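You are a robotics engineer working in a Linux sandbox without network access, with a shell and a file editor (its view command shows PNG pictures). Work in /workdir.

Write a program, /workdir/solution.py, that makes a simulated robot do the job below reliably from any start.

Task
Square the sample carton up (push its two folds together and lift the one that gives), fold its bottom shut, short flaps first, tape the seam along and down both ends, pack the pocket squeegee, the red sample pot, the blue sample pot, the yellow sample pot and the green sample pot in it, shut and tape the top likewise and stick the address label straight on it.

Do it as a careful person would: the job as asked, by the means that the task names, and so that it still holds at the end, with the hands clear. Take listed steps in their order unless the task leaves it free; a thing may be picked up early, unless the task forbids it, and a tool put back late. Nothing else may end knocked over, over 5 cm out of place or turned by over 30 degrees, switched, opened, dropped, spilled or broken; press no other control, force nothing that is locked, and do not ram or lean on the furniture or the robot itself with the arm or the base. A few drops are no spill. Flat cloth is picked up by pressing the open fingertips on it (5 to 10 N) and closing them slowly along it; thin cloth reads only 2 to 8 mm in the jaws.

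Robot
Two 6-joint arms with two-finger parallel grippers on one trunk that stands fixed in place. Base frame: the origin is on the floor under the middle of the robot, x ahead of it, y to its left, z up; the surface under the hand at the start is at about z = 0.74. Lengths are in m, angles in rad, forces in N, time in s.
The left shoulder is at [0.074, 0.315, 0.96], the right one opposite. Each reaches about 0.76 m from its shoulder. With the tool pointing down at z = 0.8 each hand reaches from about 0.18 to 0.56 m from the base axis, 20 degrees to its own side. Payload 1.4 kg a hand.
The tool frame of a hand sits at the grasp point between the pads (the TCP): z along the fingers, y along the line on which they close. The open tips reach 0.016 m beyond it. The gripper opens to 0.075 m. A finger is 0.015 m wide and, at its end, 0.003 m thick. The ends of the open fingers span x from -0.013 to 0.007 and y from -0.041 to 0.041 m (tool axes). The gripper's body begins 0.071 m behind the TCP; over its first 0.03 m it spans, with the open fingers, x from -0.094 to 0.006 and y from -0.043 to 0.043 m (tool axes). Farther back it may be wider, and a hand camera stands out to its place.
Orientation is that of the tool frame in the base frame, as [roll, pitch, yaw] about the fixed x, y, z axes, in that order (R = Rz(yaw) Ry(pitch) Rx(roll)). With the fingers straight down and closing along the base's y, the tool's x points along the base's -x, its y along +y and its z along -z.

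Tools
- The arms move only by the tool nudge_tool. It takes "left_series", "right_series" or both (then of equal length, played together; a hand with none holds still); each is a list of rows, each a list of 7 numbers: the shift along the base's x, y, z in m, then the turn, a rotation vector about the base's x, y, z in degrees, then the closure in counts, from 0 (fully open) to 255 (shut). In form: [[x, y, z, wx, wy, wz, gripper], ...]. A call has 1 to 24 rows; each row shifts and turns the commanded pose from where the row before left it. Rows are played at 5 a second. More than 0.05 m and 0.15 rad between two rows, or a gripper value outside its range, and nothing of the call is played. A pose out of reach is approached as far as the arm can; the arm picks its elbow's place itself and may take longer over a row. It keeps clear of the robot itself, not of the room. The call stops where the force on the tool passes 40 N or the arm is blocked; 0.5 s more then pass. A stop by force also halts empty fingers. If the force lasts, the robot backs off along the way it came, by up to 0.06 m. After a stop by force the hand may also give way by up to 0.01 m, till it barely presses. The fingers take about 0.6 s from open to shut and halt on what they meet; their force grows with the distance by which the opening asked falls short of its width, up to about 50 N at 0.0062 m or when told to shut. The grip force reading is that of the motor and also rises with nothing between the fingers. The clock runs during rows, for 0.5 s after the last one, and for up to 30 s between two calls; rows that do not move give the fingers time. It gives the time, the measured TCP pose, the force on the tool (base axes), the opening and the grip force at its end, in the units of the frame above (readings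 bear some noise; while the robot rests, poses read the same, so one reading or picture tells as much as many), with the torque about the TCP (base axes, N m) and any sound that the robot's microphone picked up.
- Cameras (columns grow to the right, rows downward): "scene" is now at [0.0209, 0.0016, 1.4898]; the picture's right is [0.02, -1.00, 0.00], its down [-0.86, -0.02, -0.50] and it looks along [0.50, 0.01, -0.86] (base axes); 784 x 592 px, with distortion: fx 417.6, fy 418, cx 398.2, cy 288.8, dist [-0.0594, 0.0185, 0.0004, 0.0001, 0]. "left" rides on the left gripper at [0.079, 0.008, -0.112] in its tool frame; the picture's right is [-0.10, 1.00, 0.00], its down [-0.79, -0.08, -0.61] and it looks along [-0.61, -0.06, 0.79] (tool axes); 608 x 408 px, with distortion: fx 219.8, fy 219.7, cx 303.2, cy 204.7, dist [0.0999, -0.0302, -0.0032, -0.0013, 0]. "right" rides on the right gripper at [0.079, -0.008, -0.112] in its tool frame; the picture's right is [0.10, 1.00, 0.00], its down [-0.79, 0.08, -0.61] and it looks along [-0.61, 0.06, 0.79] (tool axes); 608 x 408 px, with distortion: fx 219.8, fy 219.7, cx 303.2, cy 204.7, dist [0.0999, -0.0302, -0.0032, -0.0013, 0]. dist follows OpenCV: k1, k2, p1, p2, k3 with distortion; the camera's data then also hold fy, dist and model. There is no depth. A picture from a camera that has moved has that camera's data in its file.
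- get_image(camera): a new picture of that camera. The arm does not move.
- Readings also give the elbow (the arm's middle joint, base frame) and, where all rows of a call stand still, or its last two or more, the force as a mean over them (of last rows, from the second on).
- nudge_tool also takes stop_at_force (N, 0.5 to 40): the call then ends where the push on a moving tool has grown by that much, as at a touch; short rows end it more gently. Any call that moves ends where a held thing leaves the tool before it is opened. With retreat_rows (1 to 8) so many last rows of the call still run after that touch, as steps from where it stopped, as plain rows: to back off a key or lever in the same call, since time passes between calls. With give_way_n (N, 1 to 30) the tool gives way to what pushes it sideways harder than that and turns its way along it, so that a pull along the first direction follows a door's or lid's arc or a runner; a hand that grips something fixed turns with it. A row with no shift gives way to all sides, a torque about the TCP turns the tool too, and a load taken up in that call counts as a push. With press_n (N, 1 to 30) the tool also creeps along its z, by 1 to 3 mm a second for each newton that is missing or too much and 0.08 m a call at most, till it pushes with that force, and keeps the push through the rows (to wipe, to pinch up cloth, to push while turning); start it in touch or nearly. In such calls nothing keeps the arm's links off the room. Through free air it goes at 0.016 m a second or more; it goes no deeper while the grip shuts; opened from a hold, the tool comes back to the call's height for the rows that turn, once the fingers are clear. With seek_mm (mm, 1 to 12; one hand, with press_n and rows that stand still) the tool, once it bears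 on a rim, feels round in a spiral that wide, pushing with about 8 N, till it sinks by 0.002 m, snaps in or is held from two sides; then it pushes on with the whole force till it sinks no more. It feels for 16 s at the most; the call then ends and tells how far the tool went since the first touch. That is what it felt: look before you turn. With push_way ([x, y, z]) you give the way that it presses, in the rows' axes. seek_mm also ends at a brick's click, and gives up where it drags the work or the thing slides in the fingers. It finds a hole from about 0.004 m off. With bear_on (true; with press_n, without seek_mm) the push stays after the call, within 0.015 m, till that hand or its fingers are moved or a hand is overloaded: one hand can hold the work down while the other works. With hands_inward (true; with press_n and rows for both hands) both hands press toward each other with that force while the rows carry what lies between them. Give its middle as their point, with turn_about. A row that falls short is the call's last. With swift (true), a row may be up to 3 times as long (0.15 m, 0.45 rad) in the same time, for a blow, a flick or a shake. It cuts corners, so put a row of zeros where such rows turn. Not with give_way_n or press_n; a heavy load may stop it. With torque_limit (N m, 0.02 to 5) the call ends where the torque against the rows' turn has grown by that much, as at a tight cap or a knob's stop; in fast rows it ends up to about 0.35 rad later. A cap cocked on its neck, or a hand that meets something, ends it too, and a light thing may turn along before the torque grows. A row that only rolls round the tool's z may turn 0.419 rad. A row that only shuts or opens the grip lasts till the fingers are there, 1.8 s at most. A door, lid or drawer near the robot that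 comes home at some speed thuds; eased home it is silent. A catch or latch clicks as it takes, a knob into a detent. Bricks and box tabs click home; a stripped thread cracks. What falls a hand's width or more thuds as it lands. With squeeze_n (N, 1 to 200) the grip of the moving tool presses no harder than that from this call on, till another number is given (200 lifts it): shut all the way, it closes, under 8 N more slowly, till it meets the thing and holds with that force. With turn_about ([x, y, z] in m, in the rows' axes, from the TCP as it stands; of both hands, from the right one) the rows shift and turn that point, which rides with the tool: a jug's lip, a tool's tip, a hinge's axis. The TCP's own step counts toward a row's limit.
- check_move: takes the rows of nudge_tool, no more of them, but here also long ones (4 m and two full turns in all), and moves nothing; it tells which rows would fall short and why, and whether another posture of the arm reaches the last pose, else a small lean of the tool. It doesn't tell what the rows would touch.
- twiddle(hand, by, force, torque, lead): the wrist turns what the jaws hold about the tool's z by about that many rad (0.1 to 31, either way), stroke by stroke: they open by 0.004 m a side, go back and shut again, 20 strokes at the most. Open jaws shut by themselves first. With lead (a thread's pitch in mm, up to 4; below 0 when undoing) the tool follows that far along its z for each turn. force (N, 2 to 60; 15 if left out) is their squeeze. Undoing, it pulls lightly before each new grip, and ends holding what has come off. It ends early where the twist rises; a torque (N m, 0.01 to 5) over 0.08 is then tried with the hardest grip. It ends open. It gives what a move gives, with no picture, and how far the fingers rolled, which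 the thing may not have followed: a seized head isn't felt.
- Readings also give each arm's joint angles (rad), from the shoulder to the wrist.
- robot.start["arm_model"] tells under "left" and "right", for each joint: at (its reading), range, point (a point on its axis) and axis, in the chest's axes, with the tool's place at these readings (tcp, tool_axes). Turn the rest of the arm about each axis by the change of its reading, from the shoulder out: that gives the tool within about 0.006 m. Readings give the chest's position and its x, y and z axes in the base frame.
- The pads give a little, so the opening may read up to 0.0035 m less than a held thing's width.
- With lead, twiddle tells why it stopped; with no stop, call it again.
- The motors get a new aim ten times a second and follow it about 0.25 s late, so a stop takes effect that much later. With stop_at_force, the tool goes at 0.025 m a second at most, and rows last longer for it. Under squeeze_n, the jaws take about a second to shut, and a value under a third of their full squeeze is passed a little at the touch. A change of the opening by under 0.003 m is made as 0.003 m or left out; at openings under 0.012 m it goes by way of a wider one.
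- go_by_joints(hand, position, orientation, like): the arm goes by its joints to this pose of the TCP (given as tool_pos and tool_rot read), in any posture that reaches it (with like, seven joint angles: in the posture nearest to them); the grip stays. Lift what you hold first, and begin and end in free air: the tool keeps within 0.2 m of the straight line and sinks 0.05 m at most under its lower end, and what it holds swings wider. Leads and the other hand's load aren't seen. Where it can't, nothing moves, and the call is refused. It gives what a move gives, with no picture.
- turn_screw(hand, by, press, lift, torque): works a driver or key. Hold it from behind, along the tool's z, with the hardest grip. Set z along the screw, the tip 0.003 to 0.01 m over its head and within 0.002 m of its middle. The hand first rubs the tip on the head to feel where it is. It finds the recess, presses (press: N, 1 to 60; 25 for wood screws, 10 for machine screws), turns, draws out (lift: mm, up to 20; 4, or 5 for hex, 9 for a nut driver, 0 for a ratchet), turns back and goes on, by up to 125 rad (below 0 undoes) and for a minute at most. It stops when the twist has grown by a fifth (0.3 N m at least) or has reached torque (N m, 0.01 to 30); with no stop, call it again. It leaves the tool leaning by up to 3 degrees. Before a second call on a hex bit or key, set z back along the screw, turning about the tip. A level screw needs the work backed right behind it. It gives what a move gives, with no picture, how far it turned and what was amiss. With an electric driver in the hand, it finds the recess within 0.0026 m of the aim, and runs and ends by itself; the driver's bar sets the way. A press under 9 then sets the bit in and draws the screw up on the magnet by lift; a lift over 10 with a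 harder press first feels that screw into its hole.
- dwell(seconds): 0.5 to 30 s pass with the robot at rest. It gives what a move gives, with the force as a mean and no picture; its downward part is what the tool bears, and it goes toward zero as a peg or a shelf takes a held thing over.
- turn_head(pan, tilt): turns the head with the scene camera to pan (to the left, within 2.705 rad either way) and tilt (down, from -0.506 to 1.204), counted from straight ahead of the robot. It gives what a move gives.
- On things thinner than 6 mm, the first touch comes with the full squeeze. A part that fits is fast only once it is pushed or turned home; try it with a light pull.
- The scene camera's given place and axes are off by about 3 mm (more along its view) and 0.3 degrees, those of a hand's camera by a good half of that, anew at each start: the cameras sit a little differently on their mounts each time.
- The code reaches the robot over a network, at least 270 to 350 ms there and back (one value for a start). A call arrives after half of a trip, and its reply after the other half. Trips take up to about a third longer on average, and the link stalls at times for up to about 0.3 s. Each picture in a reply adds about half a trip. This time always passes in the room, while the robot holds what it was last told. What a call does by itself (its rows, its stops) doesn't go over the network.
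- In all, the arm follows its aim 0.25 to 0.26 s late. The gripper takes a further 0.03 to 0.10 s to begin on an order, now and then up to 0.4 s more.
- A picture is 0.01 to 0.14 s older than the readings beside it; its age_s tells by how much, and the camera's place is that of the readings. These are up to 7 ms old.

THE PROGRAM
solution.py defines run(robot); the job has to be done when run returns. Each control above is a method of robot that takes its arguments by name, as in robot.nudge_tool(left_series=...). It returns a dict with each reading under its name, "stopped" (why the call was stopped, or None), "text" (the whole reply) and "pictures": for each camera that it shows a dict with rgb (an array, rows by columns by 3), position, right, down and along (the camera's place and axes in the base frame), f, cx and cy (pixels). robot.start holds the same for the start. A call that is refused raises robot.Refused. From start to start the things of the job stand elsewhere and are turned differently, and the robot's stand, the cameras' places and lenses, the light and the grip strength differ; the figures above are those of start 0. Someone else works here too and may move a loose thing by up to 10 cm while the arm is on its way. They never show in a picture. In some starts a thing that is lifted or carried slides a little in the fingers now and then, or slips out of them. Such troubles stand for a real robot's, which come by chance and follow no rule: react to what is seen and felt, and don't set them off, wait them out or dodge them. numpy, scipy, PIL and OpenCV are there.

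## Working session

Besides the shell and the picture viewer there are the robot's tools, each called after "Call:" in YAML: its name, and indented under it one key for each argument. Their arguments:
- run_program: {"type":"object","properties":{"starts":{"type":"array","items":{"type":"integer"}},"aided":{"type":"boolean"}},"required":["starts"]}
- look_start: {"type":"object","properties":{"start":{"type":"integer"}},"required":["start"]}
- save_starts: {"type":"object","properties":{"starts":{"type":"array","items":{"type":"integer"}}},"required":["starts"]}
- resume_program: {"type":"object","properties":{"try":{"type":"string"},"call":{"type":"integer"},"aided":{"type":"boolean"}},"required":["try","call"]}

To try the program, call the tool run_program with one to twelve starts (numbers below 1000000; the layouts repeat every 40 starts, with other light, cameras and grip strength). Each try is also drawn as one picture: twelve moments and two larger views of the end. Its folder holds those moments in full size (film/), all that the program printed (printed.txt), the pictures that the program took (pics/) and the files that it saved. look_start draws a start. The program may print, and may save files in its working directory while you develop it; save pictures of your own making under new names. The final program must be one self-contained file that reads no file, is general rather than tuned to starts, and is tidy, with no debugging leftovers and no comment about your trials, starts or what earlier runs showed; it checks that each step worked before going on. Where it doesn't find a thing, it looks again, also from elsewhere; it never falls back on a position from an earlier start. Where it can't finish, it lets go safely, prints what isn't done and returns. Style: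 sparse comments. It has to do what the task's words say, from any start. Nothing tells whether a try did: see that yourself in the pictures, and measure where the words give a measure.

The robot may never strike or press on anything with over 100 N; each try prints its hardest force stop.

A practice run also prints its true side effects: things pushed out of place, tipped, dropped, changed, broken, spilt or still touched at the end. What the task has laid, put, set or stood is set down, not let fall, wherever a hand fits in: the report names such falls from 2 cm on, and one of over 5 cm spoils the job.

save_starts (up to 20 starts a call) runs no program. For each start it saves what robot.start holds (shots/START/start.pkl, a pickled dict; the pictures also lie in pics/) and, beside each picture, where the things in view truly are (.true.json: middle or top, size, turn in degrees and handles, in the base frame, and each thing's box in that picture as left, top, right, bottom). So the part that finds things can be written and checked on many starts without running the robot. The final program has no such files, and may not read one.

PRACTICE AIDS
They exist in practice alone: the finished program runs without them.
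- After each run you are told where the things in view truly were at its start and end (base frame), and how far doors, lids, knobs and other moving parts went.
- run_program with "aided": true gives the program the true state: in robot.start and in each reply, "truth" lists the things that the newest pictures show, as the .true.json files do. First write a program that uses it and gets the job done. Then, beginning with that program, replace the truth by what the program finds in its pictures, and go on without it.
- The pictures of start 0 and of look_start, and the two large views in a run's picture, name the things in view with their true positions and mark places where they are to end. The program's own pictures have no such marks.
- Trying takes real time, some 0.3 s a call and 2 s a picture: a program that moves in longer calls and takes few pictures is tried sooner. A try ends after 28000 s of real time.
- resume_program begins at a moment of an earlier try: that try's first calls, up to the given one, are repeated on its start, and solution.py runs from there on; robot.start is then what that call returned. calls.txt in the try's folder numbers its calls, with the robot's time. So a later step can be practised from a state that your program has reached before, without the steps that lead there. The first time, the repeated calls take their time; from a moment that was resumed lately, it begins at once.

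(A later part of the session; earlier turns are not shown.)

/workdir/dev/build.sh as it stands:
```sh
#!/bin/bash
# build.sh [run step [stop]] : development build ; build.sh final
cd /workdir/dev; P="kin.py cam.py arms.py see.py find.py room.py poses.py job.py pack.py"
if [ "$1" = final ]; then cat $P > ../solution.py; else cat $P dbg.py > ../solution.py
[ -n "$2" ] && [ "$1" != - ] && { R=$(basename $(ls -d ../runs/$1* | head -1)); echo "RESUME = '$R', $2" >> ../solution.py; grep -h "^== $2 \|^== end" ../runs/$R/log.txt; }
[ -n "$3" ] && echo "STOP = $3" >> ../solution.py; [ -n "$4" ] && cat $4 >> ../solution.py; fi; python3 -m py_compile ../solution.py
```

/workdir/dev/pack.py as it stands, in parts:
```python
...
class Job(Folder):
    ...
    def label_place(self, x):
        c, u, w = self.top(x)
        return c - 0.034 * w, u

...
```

```bash
cd /workdir/dev; sed -n 314,386p job.py; cat dbg.py
```

```text
    def squaring_room(self, x):
        square = np.r_[tube(x, 0, 0, 0)[:2], x[2], 90, x[4:]]
        return min(self.room.spare([{'right': scooping(x, 0.275, 0, 0.03)}], (0, 0.03)), self.room.spare([{'right': squeezing(x, 0.37)}], (0, 0.075)),
                   self.room.spare([{'left': backstop(x, 48, 0, 0.01), 'right': shearing(x, a, 5, 0.01)} for a in (15, 115)]),
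                   self.clamp_pitch(0, square)[0])

    def expect_walls(self, angle):
        self.expect((*tube(self.carton, 0.075 * np.cos(np.radians(angle)), 0, 0)[:2], self.carton[2]), walls=angle)

    def open_tube(self):
        """Lifts the right fold and pushes it toward the left one until the walls part."""
        body = self.body

        def station(x):
            body.jaws(left=0, right=0.03, rows=1)
            return {'left': backstop(x, 30, 0.018, 0.008), 'right': scooping(x, 0.275, 0.018, 0.03)}
        x = self.begin(station, 0.08, self.squaring_room, (0.38, -0.12, -95))
        body.through([{'left': backstop(x, 30, gap=gap), 'right': scooping(x, along, -0.004, 0.03)} for gap, along in ((0.005, 0.27), (0, 0.24))], step=0.006)
        body.move(right=scooping(x, 0.235, 0.03, 0.03), step=0.01)
        body.grip['right'] = 0.0
        body.move(right=[scooping(x, 0.225, 0.04, 0.075), squeezing(x, 0.37)], step=0.006)
        for length in np.arange(0.355, 0.29, -0.01):
            body.move(right=squeezing(x, length), step=0.006, rest=2)
            if np.linalg.norm(body.pose('right')[0] - body.pose('left')[0]) < 0.277:
                break
        _, u, _ = axes_of(x)
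        body.move(right=[shifted(body.pose('right'), d) for d in (0.03 * u - 0.02 * Z, 0.085 * u - 0.03 * Z, 0.1 * u)], step=0.012)
        body.move(left=backstop(x, 30, 0.005, 0.008), step=0.01)
        self.expect(walls=14)
        self.finish(0.08, walls=12)

    def raise_walls(self):
        """Pushes the right fold up and over toward the left one."""
        body = self.body
        body.jaws(left=0, right=0, rows=1)
        x = self.begin(lambda x: {'left': backstop(x, 48, 0.018, 0.008), 'right': shearing(x, x[3], 0, 0.02)}, 0.08)
        body.move(left=[backstop(x, 48, 0.004, -0.002), backstop(x, 48, gap=-0.002)], right=shearing(x, x[3]), step=0.006)
        first = max(x[3] + 3, 35)
        body.move(right=[shearing(x, a, np.interp(a, (10, 35), (6, 4))) for a in (x[3], *np.linspace(x[3] + 3, first, 6))], step=0.008)
        body.follow([{'right': shearing(x, a, 4)} for a in (*np.arange(first + 8, 110, 9), 114, 114)], limit=9, step=0.01)
        body.wait(30)
        body.relax('right')
        body.move(right=[shearing(x, a, 2 * (a > 95)) for a in range(107, 56, -7)] + [shearing(x, 58, 0, 0.02)], step=0.012)
        body.move(left=backstop(x, 48, 0.005, 0.012), step=0.01)
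        self.expect_walls(62)
        self.finish(0.08, walls=16)

    def rock(self, angle, seconds):
        """Leads the upper wall over, so that the creases are bent to that angle for a while."""
        body, braced = self.body, self.carton[3] < 78

        def station(x):
            return {'right': on_tube(x, x[3], height=0.015), **({'left': backstop(x, 48, 0.018, 0.008)} if braced else {})}

        def lead(angles):
            body.follow([{'right': on_tube(x, a, np.interp(a, (90, 135), (12, 9)), 0.08 * (a - x[3]))} for a in angles], limit=6, yielding=['right'], step=0.01)
        body.jaws(left=0, right=0, rows=1)
        x = self.begin(station, 0.05)
        if braced:
            body.move(left=[backstop(x, 48, 0.004, -0.002), backstop(x, 48, gap=-0.002)], step=0.006)
        body.move(right=[on_tube(x, x[3], force) for force in (0, 12)], step=0.008)
        if braced:
            lead(np.arange(x[3] + 5, 101, 6))
            body.move(left=[backstop(x, 48, 0.004, 0.02), backstop(x, 60, 0.06, 0.07)], step=0.015)
            self.park('left')
        first = 98 if braced else x[3]
        lead([*np.linspace(first, angle, int(abs(angle - first) / 7) + 2)[1:], angle])
        self.look()
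        body.wait(seconds)
        body.relax('right')
        body.move(right=[on_tube(x, a, 8 * (1 - share), 0.08 * (angle - x[3]) * (1 - share)) for a, share in zip(np.linspace(angle, 91, 6), np.linspace(0, 1, 6))], step=0.01)
        self.expect_walls(88)
        return self.finish(0.06, walls=16)[3]


import pickle, time, os, sys, traceback
np.set_printoptions(precision=4, suppress=True, linewidth=200)
LOG = open('log.txt', 'w')
SEEN = .6
RESUME, STOP, T0 = None, 99, time.time()


def log(*a):
    print(*a, file=LOG, flush=True)


class Counted:
    def __init__(self, robot, n=0):
        self._r, self.n, self.start, self.Refused = robot, n, robot.start, robot.Refused
        self.truth = {t['name']: t for t in robot.start.get('truth') or []}
        self.fresh = []

    def __getattr__(self, name):
        f = getattr(self._r, name)

        def g(**kw):
            r = f(**kw)
            self.n += 1
            if r.get('truth'):
                self.fresh = [t['name'] for t in r['truth']]
                self.truth.update({t['name']: t for t in r['truth']})
            if name != 'get_image':
                extra = [l[:150] for l in r['text'].split('\n') if not l.startswith(('time_s', 'left_', 'right_', 'chest', 'head pan', 'left joints', 'right joints', 'stops so far', 'heard: rip'))]
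                if any(extra):
                    log(f'  #{self.n} {name}', extra)
                TRACE.write(f'#{self.n} {name} {sys._getframe(2).f_code.co_name} {callers()} {state(JOB.body, r)} {"RIP" * ("rip" in r["text"].split())}\n'); TRACE.flush()
            return r
        return g


TRACE = open('trace.txt', 'w')


def callers():
    f, out = sys._getframe(2), []
    while f:
        if isinstance(f.f_locals.get('self'), Bench) and not f.f_code.co_name.startswith(('_', '<')): out.append(f.f_code.co_name)
        f = f.f_back
    return '<'.join(out[:3])


def state(b, r):
    b.last, s = r if 'left_tool_pos' in r else b.last, ''
    for h in SIDE:
        (p, R), (p0, R0) = b.pose(h), b.aim(h)
        if np.linalg.norm(p0 - PARK[h][0]) > .01:
            s += f' | {h[0]} {(p * 1000).round().astype(int)} lag {((p - p0) * 1000).round().astype(int)} {np.degrees(np.linalg.norm(logm(R @ R0.T))):.0f}d F {np.array(b.last[h + "_force"]).round().astype(int)} w{b.width(h) * 1000:.0f}'
    return f't={b.last["time_s"]:.0f}' + s


def _wrap(owner, name, after):
    f = owner[name] if isinstance(owner, dict) else getattr(owner, name)

    def _g(*a, **k):
        r = f(*a, **k)
        after(r, *a, **k)
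        return r
    owner.__setitem__(name, _g) if isinstance(owner, dict) else setattr(owner, name, _g)


def _saved(v, b, camera='scene'):
    v.n = n = b.robot.n; b.robot.view = v
    v.truth = {k: b.robot.truth[k] for k in b.robot.fresh}
    os.makedirs('v', exist_ok=True)
    v.things = {k: (getattr(s, 'roll', None), x) for k, (s, x) in JOB.things.items()}
    pickle.dump(v.__dict__, open(f'v/{n:04d}_{camera}.pkl', 'wb'))


def truth_of(view):
    T = view.truth
    ang = ' '.join(''.join(w[0] for w in k[14:].split()).replace('f', 'F', 1 if 'front' in k else 0).rstrip('f') + f"={T[k]['now']:.0f}" for k in sorted(T) if 'now' in T[k] and abs(T[k]['now']) > 1.5)
    P = {k[14:].split()[0]: vec(*T[k]['centre']) for k in T if k.endswith('wall')}
    if 'sample carton' in T: P['front'] = vec(*T['sample carton']['centre'])
    for a, b, turn in (('left', 'right', 0), ('front', 'back', None)):
        if a in P and b in P:
            return f'{((P[a] + P[b]) * 500).round().astype(int)} {heading(P[b] - P[a]):.1f} {ang}'
    return ang


def fx(x):
    return '[' + ' '.join(f'{v:.0f}' for v in np.multiply(x[:2], 1000)) + ' ' + ' '.join(f'{v:.1f}' if i < 2 else f'{v:.0f}' for i, v in enumerate(x[2:])) + ']'


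SHARES = []
_wrap(Body, 'look', _saved)
_wrap(Bench, 'look', lambda v, job, *a: callers().split('<')[0] not in ('locate', 'views', 'calibrate', 'take_stock', 'in_place') and log(f'  #{v.n} look', truth_of(v)))
_wrap(globals(), 'fit', lambda r, *a, **k: SHARES.append(round(r[1], 2)))


def _located(r, job, pan=None, **free):
    view = job.body.robot.view
    if callers().startswith('in_place') and r[1] > SEEN and abs((r[0] - job.carton)[:2]).max() < .003: return
    log(f'  #{view.n} {callers().split("<")[0]} {fx(r[0])} {r[1]:.2f} {"" if r[1] > SEEN else "NOT FOUND"} | T {truth_of(view)}'); SHARES.clear()


TRUE_NAME = {'gun': 'red tape gun', 'feeder': 'address label', 'squeegee': 'pocket squeegee', 'tray': 'goods tray', **{c: c + ' sample pot' for c in POTS}}


def off(job, name):
    t, x = job.body.robot.truth.get(TRUE_NAME[name]), job.things[name][1]
    return f'{name} {fx(x)}' + (f' err {fx((*(x[:2] - t["centre"][:2]), ((x[2] - t["yaw"] + 180) % 360 - 180) * (name not in POTS)))}' if t else '')


def _moved(r, b, left=None, right=None, **kw):
    for h, w in (('left', left), ('right', right)):
        if w is None: continue
        w = w if isinstance(w, list) else [w]
        ms = [b.cal[h].joints(*p[:2]) for p in w]
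        k = int(np.argmin([m for _, m in ms])); q, m = ms[k]
        if m < 0.055:
            log(f'  !! #{b.robot.n} {callers()} {h} margin {m:.2f} at {k}/{len(w)} j{int(np.argmin(np.minimum(q - Q_MIN, Q_MAX - q))) + 1}')


def _arranged(r, job, need, usual, pressed=True):
    log(f'  arranged {fx(job.carton[:3])} need {need(job.carton) * 1000:.0f} stand {job.standing_room(job.roll, job.carton, pressed) * 1000:.0f} clamp {job.clamp_pitch(job.roll, job.carton)[0] * 1000:.0f}')


def _packed(r, job, name):
    o, C = standing_at(job.carton); T = job.body.robot.truth
    log(f'  put_in {r}', {k[0]: fx((*(C.T @ (vec(*T[TRUE_NAME[k]]['centre']) - o))[:2], T[TRUE_NAME[k]]['centre'][2] * 1000, T[TRUE_NAME[k]]['tilt'], (T[TRUE_NAME[k]]['yaw'] - job.carton[2]) * (k not in POTS))) for k in job.packed if TRUE_NAME[k] in T})


def _released(way, job, x, pose):
    room = job.room.judge('left', ['carton'], 0.061, job.room.held['left'], WELL.blocks(x[:3]))
    log(f'  way room {[round(room(p) * 1000) for p in way]}')


_wrap(Bench, 'locate', _located)
_wrap(globals(), 'taped_share', lambda r, *a: log('  taped', r))
_wrap(globals(), 'paper_share', lambda r, *a: log(f'  paper {r:.2f}'))
_wrap(Bench, 'search', lambda r, job, h, *names, **k: log('  search', '; '.join(off(job, n) for n in names)))
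_wrap(Bench, 'arrange', _arranged)
_wrap(Folder, 'hover', lambda r, job, h, name, *a: log(f'  #{job.body.robot.n} hover', off(job, name), SHARES[-1:]))
_wrap(Job, 'plan_grip', lambda r, job, name, *a: log(f'  grip {name} {r[0].round()} room {r[1] * 1000:.0f}'))
_wrap(Job, 'lower_in', lambda r, job, n: r or log(f'  #{job.body.robot.n} lower_in failed'))
_wrap(globals(), 'still_there', lambda r, *a: r < .88 and log(f'  #{JOB.body.robot.n} still_there {r:.2f}'))
_wrap(Job, 'put_in', _packed)
_wrap(Body, 'move', _moved)
_let_go = Job.let_go
Job.let_go = lambda job, final: (log(f'  ** #{job.body.robot.n} TROUBLE', sys.exc_info()[1], '<'.join(f.name for f in traceback.extract_tb(sys.exc_info()[2])[::-1] if f.name[0] not in '_<')), _let_go(job, final))
_wrap(Room, 'route', lambda r, room, h, goal: r[1] < -0.004 and log(f'  !! route {h} {callers()} {r[1] * 1000:.0f}'))


def keep(job, i):
    b = job.body
    d = {k: v for k, v in b.__dict__.items() if k not in ('robot', 'cal', 'last')}
    more = {k: v for k, v in job.__dict__.items() if k not in ('body', 'room', 'things', 'view', 'seen')}
    more['backdrops'] = {p: {**v.__dict__, 'slopes': {}} for p, v in job.backdrops.items()}
    things = {k: (getattr(s, 'roll', None), x) for k, (s, x) in job.things.items()}
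    room = {k: v for k, v in job.room.__dict__.items() if k not in ('body', 'things', 'known', 'trunk')}
    pickle.dump((d, {h: c.x for h, c in b.cal.items()}, b.robot.n, b.robot.truth, more, things, room), open(f'state_{i}.pkl', 'wb'))


def run(robot):
    global JOB
    JOB = job = Job(Counted(robot))
    b, first = job.body, 0
    if RESUME:
        first = RESUME[1]
        d, cal, b.robot.n, b.robot.truth, more, things, room = pickle.load(open(f'/workdir/runs/{RESUME[0]}/state_{first}.pkl', 'rb'))
        b.__dict__.update(d); job.__dict__.update(more); room['fixed'][:2] = job.room.fixed; job.room.__dict__.update(room)
        b.cal = {h: Calibration(h, x) for h, x in cal.items()}
        for p in PANS:
            v = View.__new__(View); v.__dict__.update(more['backdrops'][p] if 'backdrops' in more else pickle.load(open('/workdir/runs/048_start16/v/0036_scene.pkl', 'rb')))
            if 'backdrops' not in more: v.backdrop = None; backdrop(v, v.things['carton'][1])
            job.backdrops[p] = v
        job.things.update({k: (SHAPES[k] if r is None else Carton(r), x) for k, (r, x) in things.items()})
        job.packed = list(job.packed); job.see_carton()
    for i, (text, step) in list(enumerate(job.steps()))[first:STOP]:
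        keep(job, i)
        log(f'== {i} {text} call {b.robot.n} t={b.last["time_s"]:.0f} real {time.time() - T0:.0f}')
        try:
            job.attempt(step)
            if i == 0: log('  edge', round(job.room.edge, 3), 'poster', [p[0].round(3) for p in job.room.fixed[2:]])
        except Exception:
            log(traceback.format_exc()[-900:])
            return
    keep(job, i + 1)
    log(f'== end call {b.robot.n} t={b.last["time_s"]:.0f} real {time.time() - T0:.0f}')
```

```bash
cd /workdir/dev; sed -i 's/return c - 0.034 \* w, u/return c - 0.029 * w, u/' pack.py; ./build.sh - 0 99; df -h /workdir | tail -1; du -sh /workdir/runs; free -m
```

```text
/dev/vda        252G  4.6G   77G   6% /
3.0G	/workdir/runs
               total        used        free      shared  buff/cache   available
Mem:            3984         375        3116          13         723        3609
Swap:              0           0           0
```

Call:
run_program:
  starts: [5,2,33,13,1,4,12,25]
  aided: true

```text
start 5: the program ran to its end; ended at 2032 s after 921 calls; force stops 0; side effects: none; picture: runs/068_start5/film.png
truly, at the start (base frame, m): sample carton middle [0.49, 0.011, 0.742], turned -81.0 degrees; pocket squeegee middle [0.65, 0.386, 0.755], turned 128.0 degrees; sample carton inside top [0.446, 0.004, 0.818], turned -81.0 degrees; red sample pot middle [0.609, 0.306, 0.765], turned 113.0 degrees; blue sample pot middle [0.56, 0.377, 0.765], turned 122.0 degrees; yellow sample pot middle [0.539, 0.258, 0.765], turned 131.0 degrees; green sample pot middle [0.49, 0.328, 0.765], turned 140.0 degrees; address label middle [0.602, -0.334, 0.815], turned -89.0 degrees; sample carton left bottom flap middle [0.402, 0.028, 0.748], turned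 to 0.0 degrees (shut 90.0, open 0.0); sample carton front bottom flap middle [0.402, -0.003, 0.742], turned to 0.0 degrees (shut 90.0, open 0.0); sample carton back bottom flap middle [0.425, -0.151, 0.751], turned to 0.0 degrees (shut 90.0, open 0.0); sample carton left wall middle [0.485, 0.041, 0.748], turned to 2.0 degrees (shut 90.0, open 0.0); sample carton back wall middle [0.513, -0.137, 0.751], turned to 178.0 degrees (shut 90.0, open 0.0); sample carton left top flap middle [0.569, 0.053, 0.748], turned to 0.0 degrees (shut 90.0, open 0.0); sample carton front top flap middle [0.578, 0.024, 0.742], turned to 0.0 degrees (shut 90.0, open 0.0); sample carton back top flap middle [0.601, -0.124, 0.751], turned to 0.0 degrees (shut 90.0, open 0.0)
truly, at the end (base frame, m): sample carton middle [0.49, -0.059, 0.792], turned -89.0 degrees; yellow sample pot middle [0.462, -0.137, 0.768], turned 60.0 degrees; green sample pot middle [0.391, -0.135, 0.768], turned 34.0 degrees; address label middle [0.388, -0.058, 0.846], turned 1.0 degrees; red tape gun middle [0.519, -0.523, 0.769], turned 29.0 degrees; sample carton right wall middle [0.414, -0.167, 0.792], turned to 89.6 degrees (shut 90.0, open 0.0); goods tray middle [0.589, 0.342, 0.746], turned 125.0 degrees; sample carton right top flap middle [0.414, -0.129, 0.839], turned to 89.9 degrees (shut 90.0, open 0.0)
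truly, parts that move: sample carton left bottom flap turns from 90 (shut) to 0 (open) degrees: 0 at the start, 0 to 150 on the way, 89.8 at the end; sample carton front bottom flap turns from 90 (shut) to 0 (open) degrees: 0 at the start, -1.5 to 90.6 on the way, 90 at the end; sample carton back bottom flap turns from 90 (shut) to 0 (open) degrees: 0 at the start, -1.5 to 90.6 on the way, 90.3 at the end; sample carton left wall turns from 90 (shut) to 0 (open) degrees: 2 at the start, 2 to 135 on the way, 89.6 at the end; sample carton back wall turns from 90 (shut) to 0 (open) degrees: 178 at the start, 45 to 178 on the way, 90.4 at the end; sample carton left top flap turns from 90 (shut) to 0 (open) degrees: 0 at the start, -45.9 to 150.4 on the way, 91.2 at the end; sample carton front top flap turns from 90 (shut) to 0 (open) degrees: 0 at the start, -0.3 to 90.4 on the way, 90.2 at the end; sample carton back top flap turns from 90 (shut) to 0 (open) degrees: 0 at the start, -13.2 to 90.4 on the way, 90.2 at the end

start 2: the program ran to its end; ended at 2063 s after 901 calls; force stops 1, the hardest at 40 N; side effects: none; picture: runs/068_start2/film.png
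truly, at the start (base frame, m): sample carton middle [0.342, 0.01, 0.742], turned -101.0 degrees; pocket squeegee middle [0.424, 0.354, 0.755], turned 111.0 degrees; sample carton inside top [0.298, 0.019, 0.818], turned -101.0 degrees; red sample pot middle [0.362, 0.289, 0.765], turned 96.0 degrees; blue sample pot middle [0.336, 0.371, 0.765], turned 105.0 degrees; yellow sample pot middle [0.281, 0.263, 0.765], turned 114.0 degrees; green sample pot middle [0.255, 0.345, 0.765], turned 123.0 degrees; address label middle [0.446, -0.339, 0.815], turned -94.0 degrees; red tape gun middle [0.373, -0.499, 0.769], turned 6.0 degrees; label feeder middle [0.472, -0.34, 0.777], turned -94.0 degrees; goods tray middle [0.349, 0.33, 0.746], turned 108.0 degrees; sample carton right wall middle [0.307, -0.167, 0.744], turned to 2.0 degrees (shut 90.0, open 0.0); sample carton right top flap middle [0.39, -0.183, 0.744], turned to -0.0 degrees (shut 90.0, open 0.0); sample carton back wall middle [0.313, -0.137, 0.751], turned to 178.0 degrees (shut 90.0, open 0.0); sample carton back top flap middle [0.4, -0.154, 0.751], turned to 0.0 degrees (shut 90.0, open 0.0); sample carton right bottom flap middle [0.224, -0.15, 0.744], turned to -0.0 degrees (shut 90.0, open 0.0)
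truly, at the end (base frame, m): sample carton middle [0.487, -0.059, 0.792], turned -91.0 degrees; address label middle [0.383, -0.056, 0.845], turned 0.0 degrees; red tape gun middle [0.377, -0.5, 0.769], turned 15.0 degrees; goods tray middle [0.349, 0.33, 0.746], turned 108.0 degrees; label feeder middle [0.472, -0.34, 0.777], turned -94.0 degrees; sample carton right wall middle [0.407, -0.167, 0.792], turned to 87.9 degrees (shut 90.0, open 0.0); sample carton right top flap middle [0.407, -0.129, 0.839], turned to 89.9 degrees (shut 90.0, open 0.0)
truly, parts that move: sample carton right wall turns from 90 (shut) to 0 (open) degrees: 2 at the start, 2 to 135 on the way, 87.9 at the end; sample carton right top flap turns from 90 (shut) to 0 (open) degrees: -0 at the start, -46.7 to 129.9 on the way, 89.9 at the end; sample carton back wall turns from 90 (shut) to 0 (open) degrees: 178 at the start, 45 to 178 on the way, 92.1 at the end; sample carton back top flap turns from 90 (shut) to 0 (open) degrees: 0 at the start, -0.3 to 90.4 on the way, 90.2 at the end; sample carton right bottom flap turns from 90 (shut) to 0 (open) degrees: -0 at the start, -0 to 153 on the way, 89.7 at the end; sample carton left wall turns from 90 (shut) to 0 (open) degrees: 2 at the start, 2 to 135 on the way, 87.9 at the end; sample carton left bottom flap turns from 90 (shut) to 0 (open) degrees: 0 at the start, 0 to 150.6 on the way, 89.8 at the end; sample carton front bottom flap turns from 90 (shut) to 0 (open) degrees: 0 at the start, -1.5 to 90.4 on the way, 90 at the end

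start 33: the program ran to its end; ended at 1674 s after 709 calls; force stops 4, the hardest at 62 N; side effects: none; picture: runs/068_start33/film.png
truly, at the start (base frame, m): sample carton middle [0.341, 0.063, 0.742], turned -62.0 degrees; pocket squeegee middle [0.373, 0.374, 0.755], turned -53.0 degrees; sample carton inside top [0.301, 0.043, 0.818], turned -62.0 degrees; red sample pot middle [0.414, 0.454, 0.765], turned -68.0 degrees; blue sample pot middle [0.463, 0.382, 0.765], turned -59.0 degrees; yellow sample pot middle [0.485, 0.501, 0.765], turned -50.0 degrees; green sample pot middle [0.533, 0.43, 0.765], turned -41.0 degrees; address label middle [0.451, -0.274, 0.815], turned -87.0 degrees; sample carton left bottom flap middle [0.251, 0.051, 0.748], turned to 0.0 degrees (shut 90.0, open 0.0); sample carton front bottom flap middle [0.262, 0.022, 0.742], turned to 0.0 degrees (shut 90.0, open 0.0); sample carton left wall middle [0.327, 0.09, 0.748], turned to 2.0 degrees (shut 90.0, open 0.0); sample carton left top flap middle [0.402, 0.129, 0.748], turned to 0.0 degrees (shut 90.0, open 0.0); sample carton back bottom flap middle [0.331, -0.11, 0.751], turned to 0.0 degrees (shut 90.0, open 0.0); sample carton front top flap middle [0.419, 0.105, 0.742], turned to 0.0 degrees (shut 90.0, open 0.0); sample carton back wall middle [0.41, -0.069, 0.751], turned to 178.0 degrees (shut 90.0, open 0.0); sample carton back top flap middle [0.489, -0.028, 0.751], turned to 0.0 degrees (shut 90.0, open 0.0)
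truly, at the end (base frame, m): sample carton middle [0.434, -0.033, 0.792], turned -92.0 degrees; pocket squeegee middle [0.407, 0.026, 0.758], turned -92.0 degrees; red sample pot middle [0.404, -0.046, 0.766], turned 163.0 degrees; blue sample pot middle [0.35, -0.046, 0.766], turned -133.0 degrees; yellow sample pot middle [0.398, -0.109, 0.768], turned -169.0 degrees; green sample pot middle [0.345, -0.111, 0.768], turned -151.0 degrees; address label middle [0.451, -0.274, 0.815], turned -87.0 degrees; red tape gun middle [0.377, -0.483, 0.769], turned 17.0 degrees; goods tray middle [0.439, 0.418, 0.746], turned -56.0 degrees; label feeder middle [0.477, -0.272, 0.777], turned -87.0 degrees; sample carton right top flap middle [0.352, -0.144, 0.877], turned to -6.1 degrees (shut 90.0, open 0.0); sample carton right wall middle [0.352, -0.14, 0.792], turned to 87.5 degrees (shut 90.0, open 0.0)
truly, parts that move: sample carton left bottom flap turns from 90 (shut) to 0 (open) degrees: 0 at the start, 0 to 150.2 on the way, 89.7 at the end; sample carton front bottom flap turns from 90 (shut) to 0 (open) degrees: 0 at the start, -0.5 to 90.4 on the way, 89.9 at the end; sample carton left wall turns from 90 (shut) to 0 (open) degrees: 2 at the start, 2 to 135 on the way, 87.5 at the end; sample carton left top flap turns from 90 (shut) to 0 (open) degrees: 0 at the start, -45.9 to 2.5 on the way, -5.2 at the end; sample carton back bottom flap turns from 90 (shut) to 0 (open) degrees: 0 at the start, 0 to 90.4 on the way, 89.9 at the end; sample carton front top flap turns from 90 (shut) to 0 (open) degrees: 0 at the start, -1.9 to 6.2 on the way, 0.2 at the end; sample carton back wall turns from 90 (shut) to 0 (open) degrees: 178 at the start, 45 to 178 on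 the way, 92.5 at the end; sample carton back top flap turns from 90 (shut) to 0 (open) degrees: 0 at the start, -0.4 to 18.6 on the way, 5.4 at the end

start 13: the program ran to its end; ended at 2488 s after 1115 calls; force stops 3, the hardest at 43 N; side effects: none; picture: runs/068_start13/film.png
truly, at the start (base frame, m): pocket squeegee middle [0.393, 0.201, 0.755], turned -85.0 degrees; sample carton inside top [0.305, -0.09, 0.818], turned -91.0 degrees; red sample pot middle [0.471, 0.246, 0.765], turned -100.0 degrees; blue sample pot middle [0.473, 0.16, 0.765], turned -91.0 degrees; yellow sample pot middle [0.556, 0.249, 0.765], turned -82.0 degrees; green sample pot middle [0.558, 0.163, 0.765], turned -73.0 degrees; address label middle [0.43, -0.466, 0.815], turned -110.0 degrees; sample carton left bottom flap middle [0.266, -0.059, 0.748], turned to 0.0 degrees (shut 90.0, open 0.0); sample carton front bottom flap middle [0.261, -0.089, 0.742], turned to 0.0 degrees (shut 90.0, open 0.0); sample carton left wall middle [0.351, -0.06, 0.748], turned to 2.0 degrees (shut 90.0, open 0.0); sample carton back bottom flap middle [0.258, -0.238, 0.751], turned to 0.0 degrees (shut 90.0, open 0.0); sample carton back wall middle [0.347, -0.24, 0.751], turned to 178.0 degrees (shut 90.0, open 0.0); sample carton left top flap middle [0.436, -0.062, 0.748], turned to 0.0 degrees (shut 90.0, open 0.0); sample carton front top flap middle [0.439, -0.092, 0.742], turned to 0.0 degrees (shut 90.0, open 0.0); sample carton back top flap middle [0.435, -0.242, 0.751], turned to 0.0 degrees (shut 90.0, open 0.0); goods tray middle [0.472, 0.203, 0.746], turned -88.0 degrees
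truly, at the end (base frame, m): sample carton middle [0.488, -0.064, 0.792], turned -92.0 degrees; yellow sample pot middle [0.455, -0.142, 0.768], turned -156.0 degrees; green sample pot middle [0.383, -0.139, 0.768], turned -161.0 degrees; address label middle [0.382, -0.061, 0.845], turned -2.0 degrees; red tape gun middle [0.371, -0.636, 0.769], turned 0.0 degrees; label feeder middle [0.455, -0.474, 0.777], turned -111.0 degrees; sample carton right wall middle [0.406, -0.171, 0.792], turned to 87.7 degrees (shut 90.0, open 0.0); sample carton right top flap middle [0.406, -0.133, 0.839], turned to 89.9 degrees (shut 90.0, open 0.0); goods tray middle [0.472, 0.203, 0.746], turned -88.0 degrees
truly, parts that move: sample carton left bottom flap turns from 90 (shut) to 0 (open) degrees: 0 at the start, 0 to 149.7 on the way, 89.7 at the end; sample carton front bottom flap turns from 90 (shut) to 0 (open) degrees: 0 at the start, 0 to 90.4 on the way, 90 at the end; sample carton left wall turns from 90 (shut) to 0 (open) degrees: 2 at the start, 2 to 135 on the way, 87.7 at the end; sample carton back bottom flap turns from 90 (shut) to 0 (open) degrees: 0 at the start, 0 to 90.4 on the way, 90.2 at the end; sample carton back wall turns from 90 (shut) to 0 (open) degrees: 178 at the start, 45 to 178 on the way, 92.3 at the end; sample carton left top flap turns from 90 (shut) to 0 (open) degrees: 0 at the start, -49.7 to 151.6 on the way, 92 at the end; sample carton front top flap turns from 90 (shut) to 0 (open) degrees: 0 at the start, 0 to 90.4 on the way, 90.2 at the end; sample carton back top flap turns from 90 (shut) to 0 (open) degrees: 0 at the start, -1.7 to 90.4 on the way, 90.2 at the end

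start 1: the program ran to its end; ended at 956 s after 400 calls; force stops 0; side effects: none; picture: runs/068_start1/film.png
truly, at the start (base frame, m): sample carton middle [0.386, 0.077, 0.742], turned -105.0 degrees; pocket squeegee middle [0.378, 0.477, 0.755], turned -144.0 degrees; sample carton inside top [0.343, 0.089, 0.818], turned -105.0 degrees; red sample pot middle [0.457, 0.433, 0.765], turned -159.0 degrees; blue sample pot middle [0.385, 0.387, 0.765], turned -150.0 degrees; yellow sample pot middle [0.503, 0.362, 0.765], turned -141.0 degrees; green sample pot middle [0.431, 0.315, 0.765], turned -132.0 degrees; address label middle [0.534, -0.3, 0.815], turned -90.0 degrees; goods tray middle [0.421, 0.41, 0.746], turned -147.0 degrees; red tape gun middle [0.402, -0.464, 0.769], turned 22.0 degrees; sample carton left bottom flap middle [0.311, 0.128, 0.748], turned to 0.0 degrees (shut 90.0, open 0.0); label feeder middle [0.56, -0.3, 0.777], turned -90.0 degrees; sample carton left wall middle [0.393, 0.107, 0.748], turned to 2.0 degrees (shut 90.0, open 0.0); sample carton front bottom flap middle [0.3, 0.1, 0.742], turned to 0.0 degrees (shut 90.0, open 0.0); sample carton right wall middle [0.34, -0.097, 0.744], turned to 2.0 degrees (shut 90.0, open 0.0); sample carton right top flap middle [0.422, -0.118, 0.744], turned to -0.0 degrees (shut 90.0, open 0.0)
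truly, at the end (base frame, m): sample carton middle [0.405, -0.104, 0.866], turned -93.0 degrees; pocket squeegee middle [0.378, 0.477, 0.755], turned -144.0 degrees; sample carton inside top [0.481, -0.109, 0.911], turned -93.0 degrees; red sample pot middle [0.457, 0.433, 0.765], turned -159.0 degrees; blue sample pot middle [0.385, 0.387, 0.765], turned -150.0 degrees; yellow sample pot middle [0.503, 0.362, 0.765], turned -141.0 degrees; green sample pot middle [0.431, 0.315, 0.765], turned -132.0 degrees; address label middle [0.534, -0.3, 0.815], turned -90.0 degrees; red tape gun middle [0.402, -0.464, 0.769], turned 22.0 degrees; goods tray middle [0.421, 0.41, 0.746], turned -147.0 degrees; sample carton right wall middle [0.475, -0.219, 0.866], turned to 87.5 degrees (shut 90.0, open 0.0); sample carton right bottom flap middle [0.479, -0.181, 0.91], turned to 94.7 degrees (shut 90.0, open 0.0); sample carton right top flap middle [0.475, -0.218, 0.782], turned to 1.1 degrees (shut 90.0, open 0.0); label feeder middle [0.56, -0.3, 0.777], turned -90.0 degrees; sample carton front bottom flap middle [0.405, -0.105, 0.955], turned to 1.1 degrees (shut 90.0, open 0.0)
truly, parts that move: sample carton left bottom flap turns from 90 (shut) to 0 (open) degrees: 0 at the start, 0 to 151.1 on the way, 90.9 at the end; sample carton left wall turns from 90 (shut) to 0 (open) degrees: 2 at the start, 2 to 135 on the way, 87.6 at the end; sample carton front bottom flap turns from 90 (shut) to 0 (open) degrees: 0 at the start, -1.7 to 1.3 on the way, 1.1 at the end; sample carton right wall turns from 90 (shut) to 0 (open) degrees: 2 at the start, 2 to 135 on the way, 87.5 at the end; sample carton right top flap turns from 90 (shut) to 0 (open) degrees: -0 at the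 start, -0 to 1.1 on the way, 1.1 at the end; sample carton back wall turns from 90 (shut) to 0 (open) degrees: 178 at the start, 45 to 178 on the way, 92.5 at the end; sample carton back bottom flap turns from 90 (shut) to 0 (open) degrees: 0 at the start, -2.1 to 55.4 on the way, 30.5 at the end; sample carton right bottom flap turns from 90 (shut) to 0 (open) degrees: -0 at the start, -0 to 155.4 on the way, 94.7 at the end

start 4: the program ran to its end; ended at 467 s after 212 calls; force stops 0; side effects: none; picture: runs/068_start4/film.png
truly, at the start (base frame, m): sample carton middle [0.406, -0.065, 0.742], turned -123.0 degrees; pocket squeegee middle [0.517, 0.255, 0.755], turned 124.0 degrees; sample carton inside top [0.369, -0.041, 0.818], turned -123.0 degrees; red sample pot middle [0.471, 0.178, 0.765], turned 109.0 degrees; blue sample pot middle [0.427, 0.252, 0.765], turned 118.0 degrees; yellow sample pot middle [0.397, 0.135, 0.765], turned 127.0 degrees; green sample pot middle [0.354, 0.209, 0.765], turned 136.0 degrees; address label middle [0.534, -0.45, 0.815], turned -90.0 degrees; sample carton back bottom flap middle [0.25, -0.142, 0.751], turned to 0.0 degrees (shut 90.0, open 0.0); sample carton back wall middle [0.325, -0.191, 0.751], turned to 178.0 degrees (shut 90.0, open 0.0); sample carton front bottom flap middle [0.332, -0.017, 0.742], turned to 0.0 degrees (shut 90.0, open 0.0); sample carton left bottom flap middle [0.352, 0.006, 0.748], turned to 0.0 degrees (shut 90.0, open 0.0); sample carton left wall middle [0.423, -0.04, 0.748], turned to 2.0 degrees (shut 90.0, open 0.0); goods tray middle [0.449, 0.215, 0.746], turned 121.0 degrees; sample carton back top flap middle [0.399, -0.239, 0.751], turned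 to 0.0 degrees (shut 90.0, open 0.0); sample carton front top flap middle [0.481, -0.114, 0.742], turned to 0.0 degrees (shut 90.0, open 0.0)
truly, at the end (base frame, m): pocket squeegee middle [0.517, 0.255, 0.755], turned 124.0 degrees; sample carton inside top [0.369, -0.041, 0.818], turned -123.0 degrees; red sample pot middle [0.471, 0.178, 0.765], turned 109.0 degrees; blue sample pot middle [0.427, 0.252, 0.765], turned 118.0 degrees; yellow sample pot middle [0.397, 0.135, 0.765], turned 127.0 degrees; green sample pot middle [0.354, 0.209, 0.765], turned 136.0 degrees; address label middle [0.534, -0.45, 0.815], turned -90.0 degrees; red tape gun middle [0.386, -0.62, 0.769], turned 11.0 degrees; label feeder middle [0.56, -0.45, 0.777], turned -90.0 degrees; sample carton right top flap middle [0.379, -0.263, 0.744], turned to -0.0 degrees (shut 90.0, open 0.0); sample carton back top flap middle [0.399, -0.239, 0.751], turned to 0.0 degrees (shut 90.0, open 0.0); sample carton back wall middle [0.325, -0.191, 0.751], turned to 178.0 degrees (shut 90.0, open 0.0); goods tray middle [0.449, 0.215, 0.746], turned 121.0 degrees; sample carton back bottom flap middle [0.25, -0.142, 0.751], turned to 0.0 degrees (shut 90.0, open 0.0)
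truly, parts that move: sample carton back bottom flap turns from 90 (shut) to 0 (open) degrees: 0 at the start, 0 to 0 on the way, 0 at the end; sample carton back wall turns from 90 (shut) to 0 (open) degrees: 178 at the start, 178 to 178 on the way, 178 at the end; sample carton front bottom flap turns from 90 (shut) to 0 (open) degrees: 0 at the start, 0 to 0 on the way, 0 at the end; sample carton left bottom flap turns from 90 (shut) to 0 (open) degrees: 0 at the start, 0 to 0 on the way, 0 at the end; sample carton left wall turns from 90 (shut) to 0 (open) degrees: 2 at the start, 2 to 2 on the way, 2 at the end; sample carton back top flap turns from 90 (shut) to 0 (open) degrees: 0 at the start, 0 to 0 on the way, 0 at the end; sample carton front top flap turns from 90 (shut) to 0 (open) degrees: 0 at the start, 0 to 0 on the way, 0 at the end; sample carton left top flap turns from 90 (shut) to 0 (open) degrees: 0 at the start, 0 to 0 on the way, 0 at the end

start 12: the program ran to its end; ended at 1951 s after 889 calls; force stops 0; side effects: none; picture: runs/068_start12/film.png
truly, at the start (base frame, m): sample carton middle [0.348, -0.027, 0.742], turned -81.0 degrees; pocket squeegee middle [0.462, 0.339, 0.755], turned -131.0 degrees; sample carton inside top [0.304, -0.034, 0.818], turned -81.0 degrees; red sample pot middle [0.549, 0.315, 0.765], turned -146.0 degrees; blue sample pot middle [0.489, 0.253, 0.765], turned -137.0 degrees; yellow sample pot middle [0.61, 0.256, 0.765], turned -128.0 degrees; green sample pot middle [0.55, 0.194, 0.765], turned -119.0 degrees; address label middle [0.493, -0.398, 0.815], turned -86.0 degrees; sample carton back wall middle [0.371, -0.175, 0.751], turned to 178.0 degrees (shut 90.0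, open 0.0); sample carton back bottom flap middle [0.283, -0.189, 0.751], turned to 0.0 degrees (shut 90.0, open 0.0); sample carton front bottom flap middle [0.26, -0.041, 0.742], turned to 0.0 degrees (shut 90.0, open 0.0); sample carton left bottom flap middle [0.259, -0.011, 0.748], turned to 0.0 degrees (shut 90.0, open 0.0); sample carton left wall middle [0.343, 0.003, 0.748], turned to 2.0 degrees (shut 90.0, open 0.0); sample carton back top flap middle [0.459, -0.161, 0.751], turned to 0.0 degrees (shut 90.0, open 0.0); sample carton front top flap middle [0.435, -0.013, 0.742], turned to 0.0 degrees (shut 90.0, open 0.0); sample carton left top flap middle [0.427, 0.016, 0.748], turned to 0.0 degrees (shut 90.0, open 0.0)
truly, at the end (base frame, m): sample carton middle [0.486, -0.067, 0.792], turned -92.0 degrees; address label middle [0.386, -0.06, 0.845], turned -2.0 degrees; red tape gun middle [0.404, -0.567, 0.769], turned 16.0 degrees; label feeder middle [0.519, -0.396, 0.777], turned -86.0 degrees; goods tray middle [0.519, 0.284, 0.746], turned -134.0 degrees; sample carton right wall middle [0.405, -0.171, 0.792], turned to 90.1 degrees (shut 90.0, open 0.0); sample carton right top flap middle [0.407, -0.133, 0.839], turned to 89.9 degrees (shut 90.0, open 0.0)
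truly, parts that move: sample carton back wall turns from 90 (shut) to 0 (open) degrees: 178 at the start, 45 to 178 on the way, 89.9 at the end; sample carton back bottom flap turns from 90 (shut) to 0 (open) degrees: 0 at the start, 0 to 90.4 on the way, 90.3 at the end; sample carton front bottom flap turns from 90 (shut) to 0 (open) degrees: 0 at the start, 0 to 90.4 on the way, 90 at the end; sample carton left bottom flap turns from 90 (shut) to 0 (open) degrees: 0 at the start, 0 to 149.2 on the way, 89.8 at the end; sample carton left wall turns from 90 (shut) to 0 (open) degrees: 2 at the start, 2 to 135 on the way, 90.1 at the end; sample carton back top flap turns from 90 (shut) to 0 (open) degrees: 0 at the start, -2.3 to 90.4 on the way, 90.2 at the end; sample carton front top flap turns from 90 (shut) to 0 (open) degrees: 0 at the start, -0.6 to 90.4 on the way, 90.2 at the end; sample carton left top flap turns from 90 (shut) to 0 (open) degrees: 0 at the start, -46.9 to 151.3 on the way, 91.7 at the end

start 25: the program ran to its end; ended at 1602 s after 715 calls; force stops 0; side effects: none; picture: runs/068_start25/film.png
truly, at the start (base frame, m): sample carton middle [0.367, -0.068, 0.742], turned -92.0 degrees; pocket squeegee middle [0.492, 0.302, 0.755], turned 140.0 degrees; sample carton inside top [0.322, -0.066, 0.818], turned -92.0 degrees; red sample pot middle [0.47, 0.215, 0.765], turned 125.0 degrees; blue sample pot middle [0.407, 0.273, 0.765], turned 134.0 degrees; yellow sample pot middle [0.413, 0.153, 0.765], turned 143.0 degrees; green sample pot middle [0.349, 0.211, 0.765], turned 152.0 degrees; address label middle [0.534, -0.45, 0.815], turned -90.0 degrees; sample carton front bottom flap middle [0.278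, -0.065, 0.742], turned to 0.0 degrees (shut 90.0, open 0.0); sample carton left bottom flap middle [0.283, -0.035, 0.748], turned to 0.0 degrees (shut 90.0, open 0.0); sample carton back bottom flap middle [0.273, -0.214, 0.751], turned to 0.0 degrees (shut 90.0, open 0.0); sample carton left wall middle [0.368, -0.038, 0.748], turned to 2.0 degrees (shut 90.0, open 0.0); sample carton back wall middle [0.361, -0.217, 0.751], turned to 178.0 degrees (shut 90.0, open 0.0); sample carton front top flap middle [0.456, -0.071, 0.742], turned to 0.0 degrees (shut 90.0, open 0.0); sample carton left top flap middle [0.453, -0.041, 0.748], turned to 0.0 degrees (shut 90.0, open 0.0); sample carton back top flap middle [0.45, -0.221, 0.751], turned to 0.0 degrees (shut 90.0, open 0.0)
truly, at the end (base frame, m): sample carton middle [0.417, -0.035, 0.792], turned -78.0 degrees; pocket squeegee middle [0.32, -0.004, 0.758], turned 120.0 degrees; sample carton inside top [0.342, -0.052, 0.748], turned -78.0 degrees; red sample pot middle [0.385, -0.054, 0.767], turned 61.0 degrees; blue sample pot middle [0.307, -0.081, 0.767], turned 70.0 degrees; yellow sample pot middle [0.401, -0.117, 0.768], turned 107.0 degrees; green sample pot middle [0.349, 0.211, 0.765], turned 152.0 degrees; address label middle [0.534, -0.45, 0.815], turned -90.0 degrees; red tape gun middle [0.419, -0.605, 0.769], turned 10.0 degrees; label feeder middle [0.56, -0.45, 0.777], turned -90.0 degrees; sample carton right top flap middle [0.37, -0.174, 0.874], turned to -24.3 degrees (shut 90.0, open 0.0); goods tray middle [0.439, 0.244, 0.746], turned 137.0 degrees; sample carton right wall middle [0.366, -0.159, 0.792], turned to 87.7 degrees (shut 90.0, open 0.0)
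truly, parts that move: sample carton front bottom flap turns from 90 (shut) to 0 (open) degrees: 0 at the start, -0.8 to 90.4 on the way, 90.2 at the end; sample carton left bottom flap turns from 90 (shut) to 0 (open) degrees: 0 at the start, 0 to 149.6 on the way, 90 at the end; sample carton back bottom flap turns from 90 (shut) to 0 (open) degrees: 0 at the start, 0 to 90.4 on the way, 90.3 at the end; sample carton left wall turns from 90 (shut) to 0 (open) degrees: 2 at the start, 2 to 135 on the way, 87.7 at the end; sample carton back wall turns from 90 (shut) to 0 (open) degrees: 178 at the start, 45 to 178 on the way, 92.3 at the end; sample carton front top flap turns from 90 (shut) to 0 (open) degrees: 0 at the start, -0.2 to 15.9 on the way, 2.5 at the end; sample carton left top flap turns from 90 (shut) to 0 (open) degrees: 0 at the start, -48.7 to 1.2 on the way, -26.5 at the end; sample carton back top flap turns from 90 (shut) to 0 (open) degrees: 0 at the start, -1.3 to 11.1 on the way, 0.4 at the end
```

```bash
cd /workdir/dev; for s in 5 2 33 13 1 4 12 25; do echo "--- $s"; grep -h "\*\*\|!!\|#[0-9]* nudge\|#[0-9]* go_by\|paper\|== end" ../runs/068_start$s/log.txt | cut -c1-170 | head -24; done
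```

```text
--- 5
  !! #224 descend<begin<fold_far right margin 0.02 at 2/3 j4
  !! #225 descend<begin<fold_far right margin 0.02 at 0/1 j4
  !! #226 descend<begin<fold_far right margin 0.02 at 0/1 j4
  #245 nudge_tool ['stopped in row 16 (right hand): the held thing left the tool; the commanded pose is now the measured one']
  ** #245 TROUBLE an arm was stopped play<move<fold_far<fold_long<attempt
  #422 nudge_tool ['heard: snap']
  !! #508 descend<hover<pick left margin -0.01 at 0/3 j3
  !! #559 descend<hover<pick left margin 0.01 at 1/3 j3
  #812 nudge_tool ['heard: snap, rip']
  #850 nudge_tool ['heard: snap, rip']
  #851 nudge_tool ['heard: snap']
  paper 0.99
  paper 1.00
  paper 1.00
== end call 921 t=2031 real 2207
--- 2
  #69 nudge_tool ['stopped in row 10 (right hand): the force on the tool passed its limit at 40 N (the readings are from after the stop); the commanded pose is now the m'
  ** #69 TROUBLE an arm was stopped play<move<through<open_tube<square_up<attempt
  !! #201 descend<begin<fold_far right margin -0.03 at 2/3 j4
  !! #202 descend<begin<fold_far right margin -0.03 at 0/1 j4
  !! #203 descend<begin<fold_far right margin -0.03 at 0/1 j4
  !! #204 fold_far<fold_long<attempt right margin 0.05 at 0/1 j4
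  !! #205 fold_far<fold_long<attempt right margin 0.05 at 0/1 j4
  !! #206 fold_far<fold_long<attempt right margin 0.05 at 0/1 j4
  !! #207 crease<fold_far<fold_long right margin 0.05 at 0/1 j4
  !! #208 crease<fold_far<fold_long right margin 0.05 at 0/1 j4
  !! #209 crease<fold_far<fold_long right margin 0.05 at 0/1 j4
  !! #210 crease<fold_far<fold_long right margin 0.05 at 0/1 j4
  #211 nudge_tool ['stopped in row 1 (right hand): the held thing left the tool; the commanded pose is now the measured one']
  ** #211 TROUBLE an arm was stopped play<move<crease<fold_far<fold_long<attempt
  !! #213 rise<let_go<attempt right margin 0.01 at 1/3 j4
  !! #236 descend<begin<fold_far right margin 0.01 at 2/3 j4
  !! #237 descend<begin<fold_far right margin 0.01 at 0/1 j4
  !! #238 descend<begin<fold_far right margin 0.01 at 0/1 j4
  #256 nudge_tool ['stopped in row 16 (right hand): the held thing left the tool; the commanded pose is now the measured one']
  ** #256 TROUBLE an arm was stopped play<move<fold_far<fold_long<attempt
  !! #258 rise<let_go<attempt right margin 0.03 at 2/3 j4
  !! #282 descend<begin<fold_far right margin 0.01 at 2/3 j4
  !! #283 descend<begin<fold_far right margin 0.01 at 0/1 j4
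  !! #284 descend<begin<fold_far right margin 0.01 at 0/1 j4
--- 33
  #254 nudge_tool ['stopped in row 10 (right hand): the held thing left the tool; the commanded pose is now the measured one']
  ** #254 TROUBLE an arm was stopped play<move<fold_far<fold_long<attempt
  #404 nudge_tool ['heard: snap']
  #665 nudge_tool ['stopped in row 11 (right hand): the force on the tool passed its limit at 60 N (the readings are from after the stop); the commanded pose is now the m
  ** #665 TROUBLE an arm was stopped play<move<through<fold_short<attempt
  #678 nudge_tool ['stopped in row 9 (left hand): the force on the tool passed its limit at 52 N (the readings are from after the stop); the commanded pose is now the mea
  ** #678 TROUBLE an arm was stopped play<move<through<fold_short<attempt
  #691 nudge_tool ['stopped in row 13 (right hand): the force on the tool passed its limit at 62 N (the readings are from after the stop); the commanded pose is now the m
  ** #691 TROUBLE an arm was stopped play<move<through<fold_short<attempt
  #704 nudge_tool ['stopped in row 7 (left hand): the force on the tool passed its limit at 47 N (the readings are from after the stop); the commanded pose is now the mea
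  ** #704 TROUBLE an arm was stopped play<move<through<fold_short<attempt
    self.move(**{h: [s[h] for s in stations] for h in stations[0]}, **options)
    r = f(*a, **k)
    self.play(stations, **options)
--- 13
  #100 nudge_tool ['stopped in row 6 (right hand): the force on the tool passed its limit at 41 N (the readings are from after the stop); the commanded pose is now the me
  ** #100 TROUBLE an arm was stopped play<move<through<open_tube<square_up<attempt
  #158 nudge_tool ['stopped in row 6 (right hand): the force on the tool passed its limit at 43 N (the readings are from after the stop); the commanded pose is now the me
  ** #158 TROUBLE an arm was stopped play<move<through<open_tube<square_up<attempt
  #218 nudge_tool ['the right forearm leant on something, up to 8 N']
  #280 nudge_tool ['stopped in row 7 (right hand): the force on the tool passed its limit at 42 N (the readings are from after the stop); the commanded pose is now the me
  ** #280 TROUBLE an arm was stopped play<move<through<open_tube<square_up<attempt
  #338 nudge_tool ['the right forearm leant on something, up to 8 N']
  #491 nudge_tool ['stopped in row 3 (right hand): the held thing left the tool; the commanded pose is now the measured one']
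  ** #491 TROUBLE an arm was stopped play<move<let_up<fold_far<fold_long<attempt
  #634 nudge_tool ['heard: snap']
  #929 nudge_tool ['stopped in row 1 (right hand): the held thing left the tool; the commanded pose is now the measured one']
  ** #929 TROUBLE an arm was stopped play<move<rise<finish<fold_long<attempt
  #1009 nudge_tool ['heard: snap, rip']
  #1046 nudge_tool ['heard: snap, rip, snap']
  paper 1.00
  paper 1.00
  paper 0.99
== end call 1115 t=2487 real 2659
--- 1
  #269 nudge_tool ['stopped in row 12 (right hand): the held thing left the tool; the commanded pose is now the measured one']
  ** #269 TROUBLE an arm was stopped play<move<fold_far<fold_long<attempt
  !! #271 rise<let_go<attempt right margin 0.03 at 1/3 j4
  #310 nudge_tool ['stopped in row 9 (right hand): the held thing left the tool; the commanded pose is now the measured one']
  ** #310 TROUBLE an arm was stopped play<move<fold_far<fold_long<attempt
  #352 nudge_tool ['stopped in row 8 (right hand): the held thing left the tool; the commanded pose is now the measured one']
  ** #352 TROUBLE an arm was stopped play<move<fold_far<fold_long<attempt
  !! #354 rise<let_go<attempt right margin 0.01 at 1/3 j4
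  #395 nudge_tool ['stopped in row 12 (right hand): the held thing left the tool; the commanded pose is now the measured one']
  ** #395 TROUBLE an arm was stopped play<move<fold_far<fold_long<attempt
  !! #397 rise<let_go<attempt right margin 0.02 at 1/3 j4
    r = f(*a, **k)
    self.play(stations, **options)
--- 4
  ** #52 TROUBLE not found: squeegee, tray search<take_stock<attempt
  ** #105 TROUBLE not found: squeegee, tray search<take_stock<attempt
  ** #158 TROUBLE not found: squeegee, tray search<take_stock<attempt
  ** #211 TROUBLE not found: squeegee, tray search<take_stock<attempt
    r = f(*a, **k)
--- 12
  #247 nudge_tool ['stopped in row 3 (right hand): the held thing left the tool; the commanded pose is now the measured one']
  ** #247 TROUBLE an arm was stopped play<move<let_up<fold_far<fold_long<attempt
  !! #249 rise<let_go<attempt right margin 0.05 at 1/3 j4
  #386 nudge_tool ['heard: snap']
  #687 nudge_tool ['stopped in row 3 (right hand): the held thing left the tool; the commanded pose is now the measured one']
  ** #687 TROUBLE an arm was stopped play<move<rise<finish<fold_long<attempt
  #782 nudge_tool ['heard: snap, rip']
  #818 nudge_tool ['heard: snap, rip']
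  #820 nudge_tool ['heard: snap']
  paper 1.00
  paper 1.00
  paper 1.00
== end call 889 t=1950 real 2143
--- 25
  !! #123 rock<square_up<attempt left margin 0.05 at 1/2 j4
  #202 nudge_tool ['stopped in row 1 (right hand): the held thing left the tool; the commanded pose is now the measured one']
  ** #202 TROUBLE an arm was stopped play<move<crease<fold_far<fold_long<attempt
  !! #204 rise<let_go<attempt right margin 0.03 at 1/3 j4
  #248 nudge_tool ['stopped in row 16 (right hand): the held thing left the tool; the commanded pose is now the measured one']
  ** #248 TROUBLE an arm was stopped play<move<fold_far<fold_long<attempt
  #289 nudge_tool ['stopped in row 2 (right hand): the held thing left the tool; the commanded pose is now the measured one']
  ** #289 TROUBLE an arm was stopped play<move<let_up<fold_far<fold_long<attempt
  !! #291 rise<let_go<attempt right margin 0.04 at 2/3 j4
  !! #343 descend<begin<take right margin 0.04 at 2/3 j4
  !! #344 descend<begin<take right margin 0.04 at 0/1 j4
  !! #345 descend<begin<take right margin 0.04 at 0/1 j4
  #422 nudge_tool ['heard: snap']
  ** #643 TROUBLE the green is not where it was seen hover<pick<pack<attempt
  ** #667 TROUBLE the green is not where it was seen hover<pick<pack<attempt
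  ** #691 TROUBLE the green is not where it was seen hover<pick<pack<attempt
  ** #715 TROUBLE the green is not where it was seen hover<pick<pack<attempt
    r = f(*a, **k)
```

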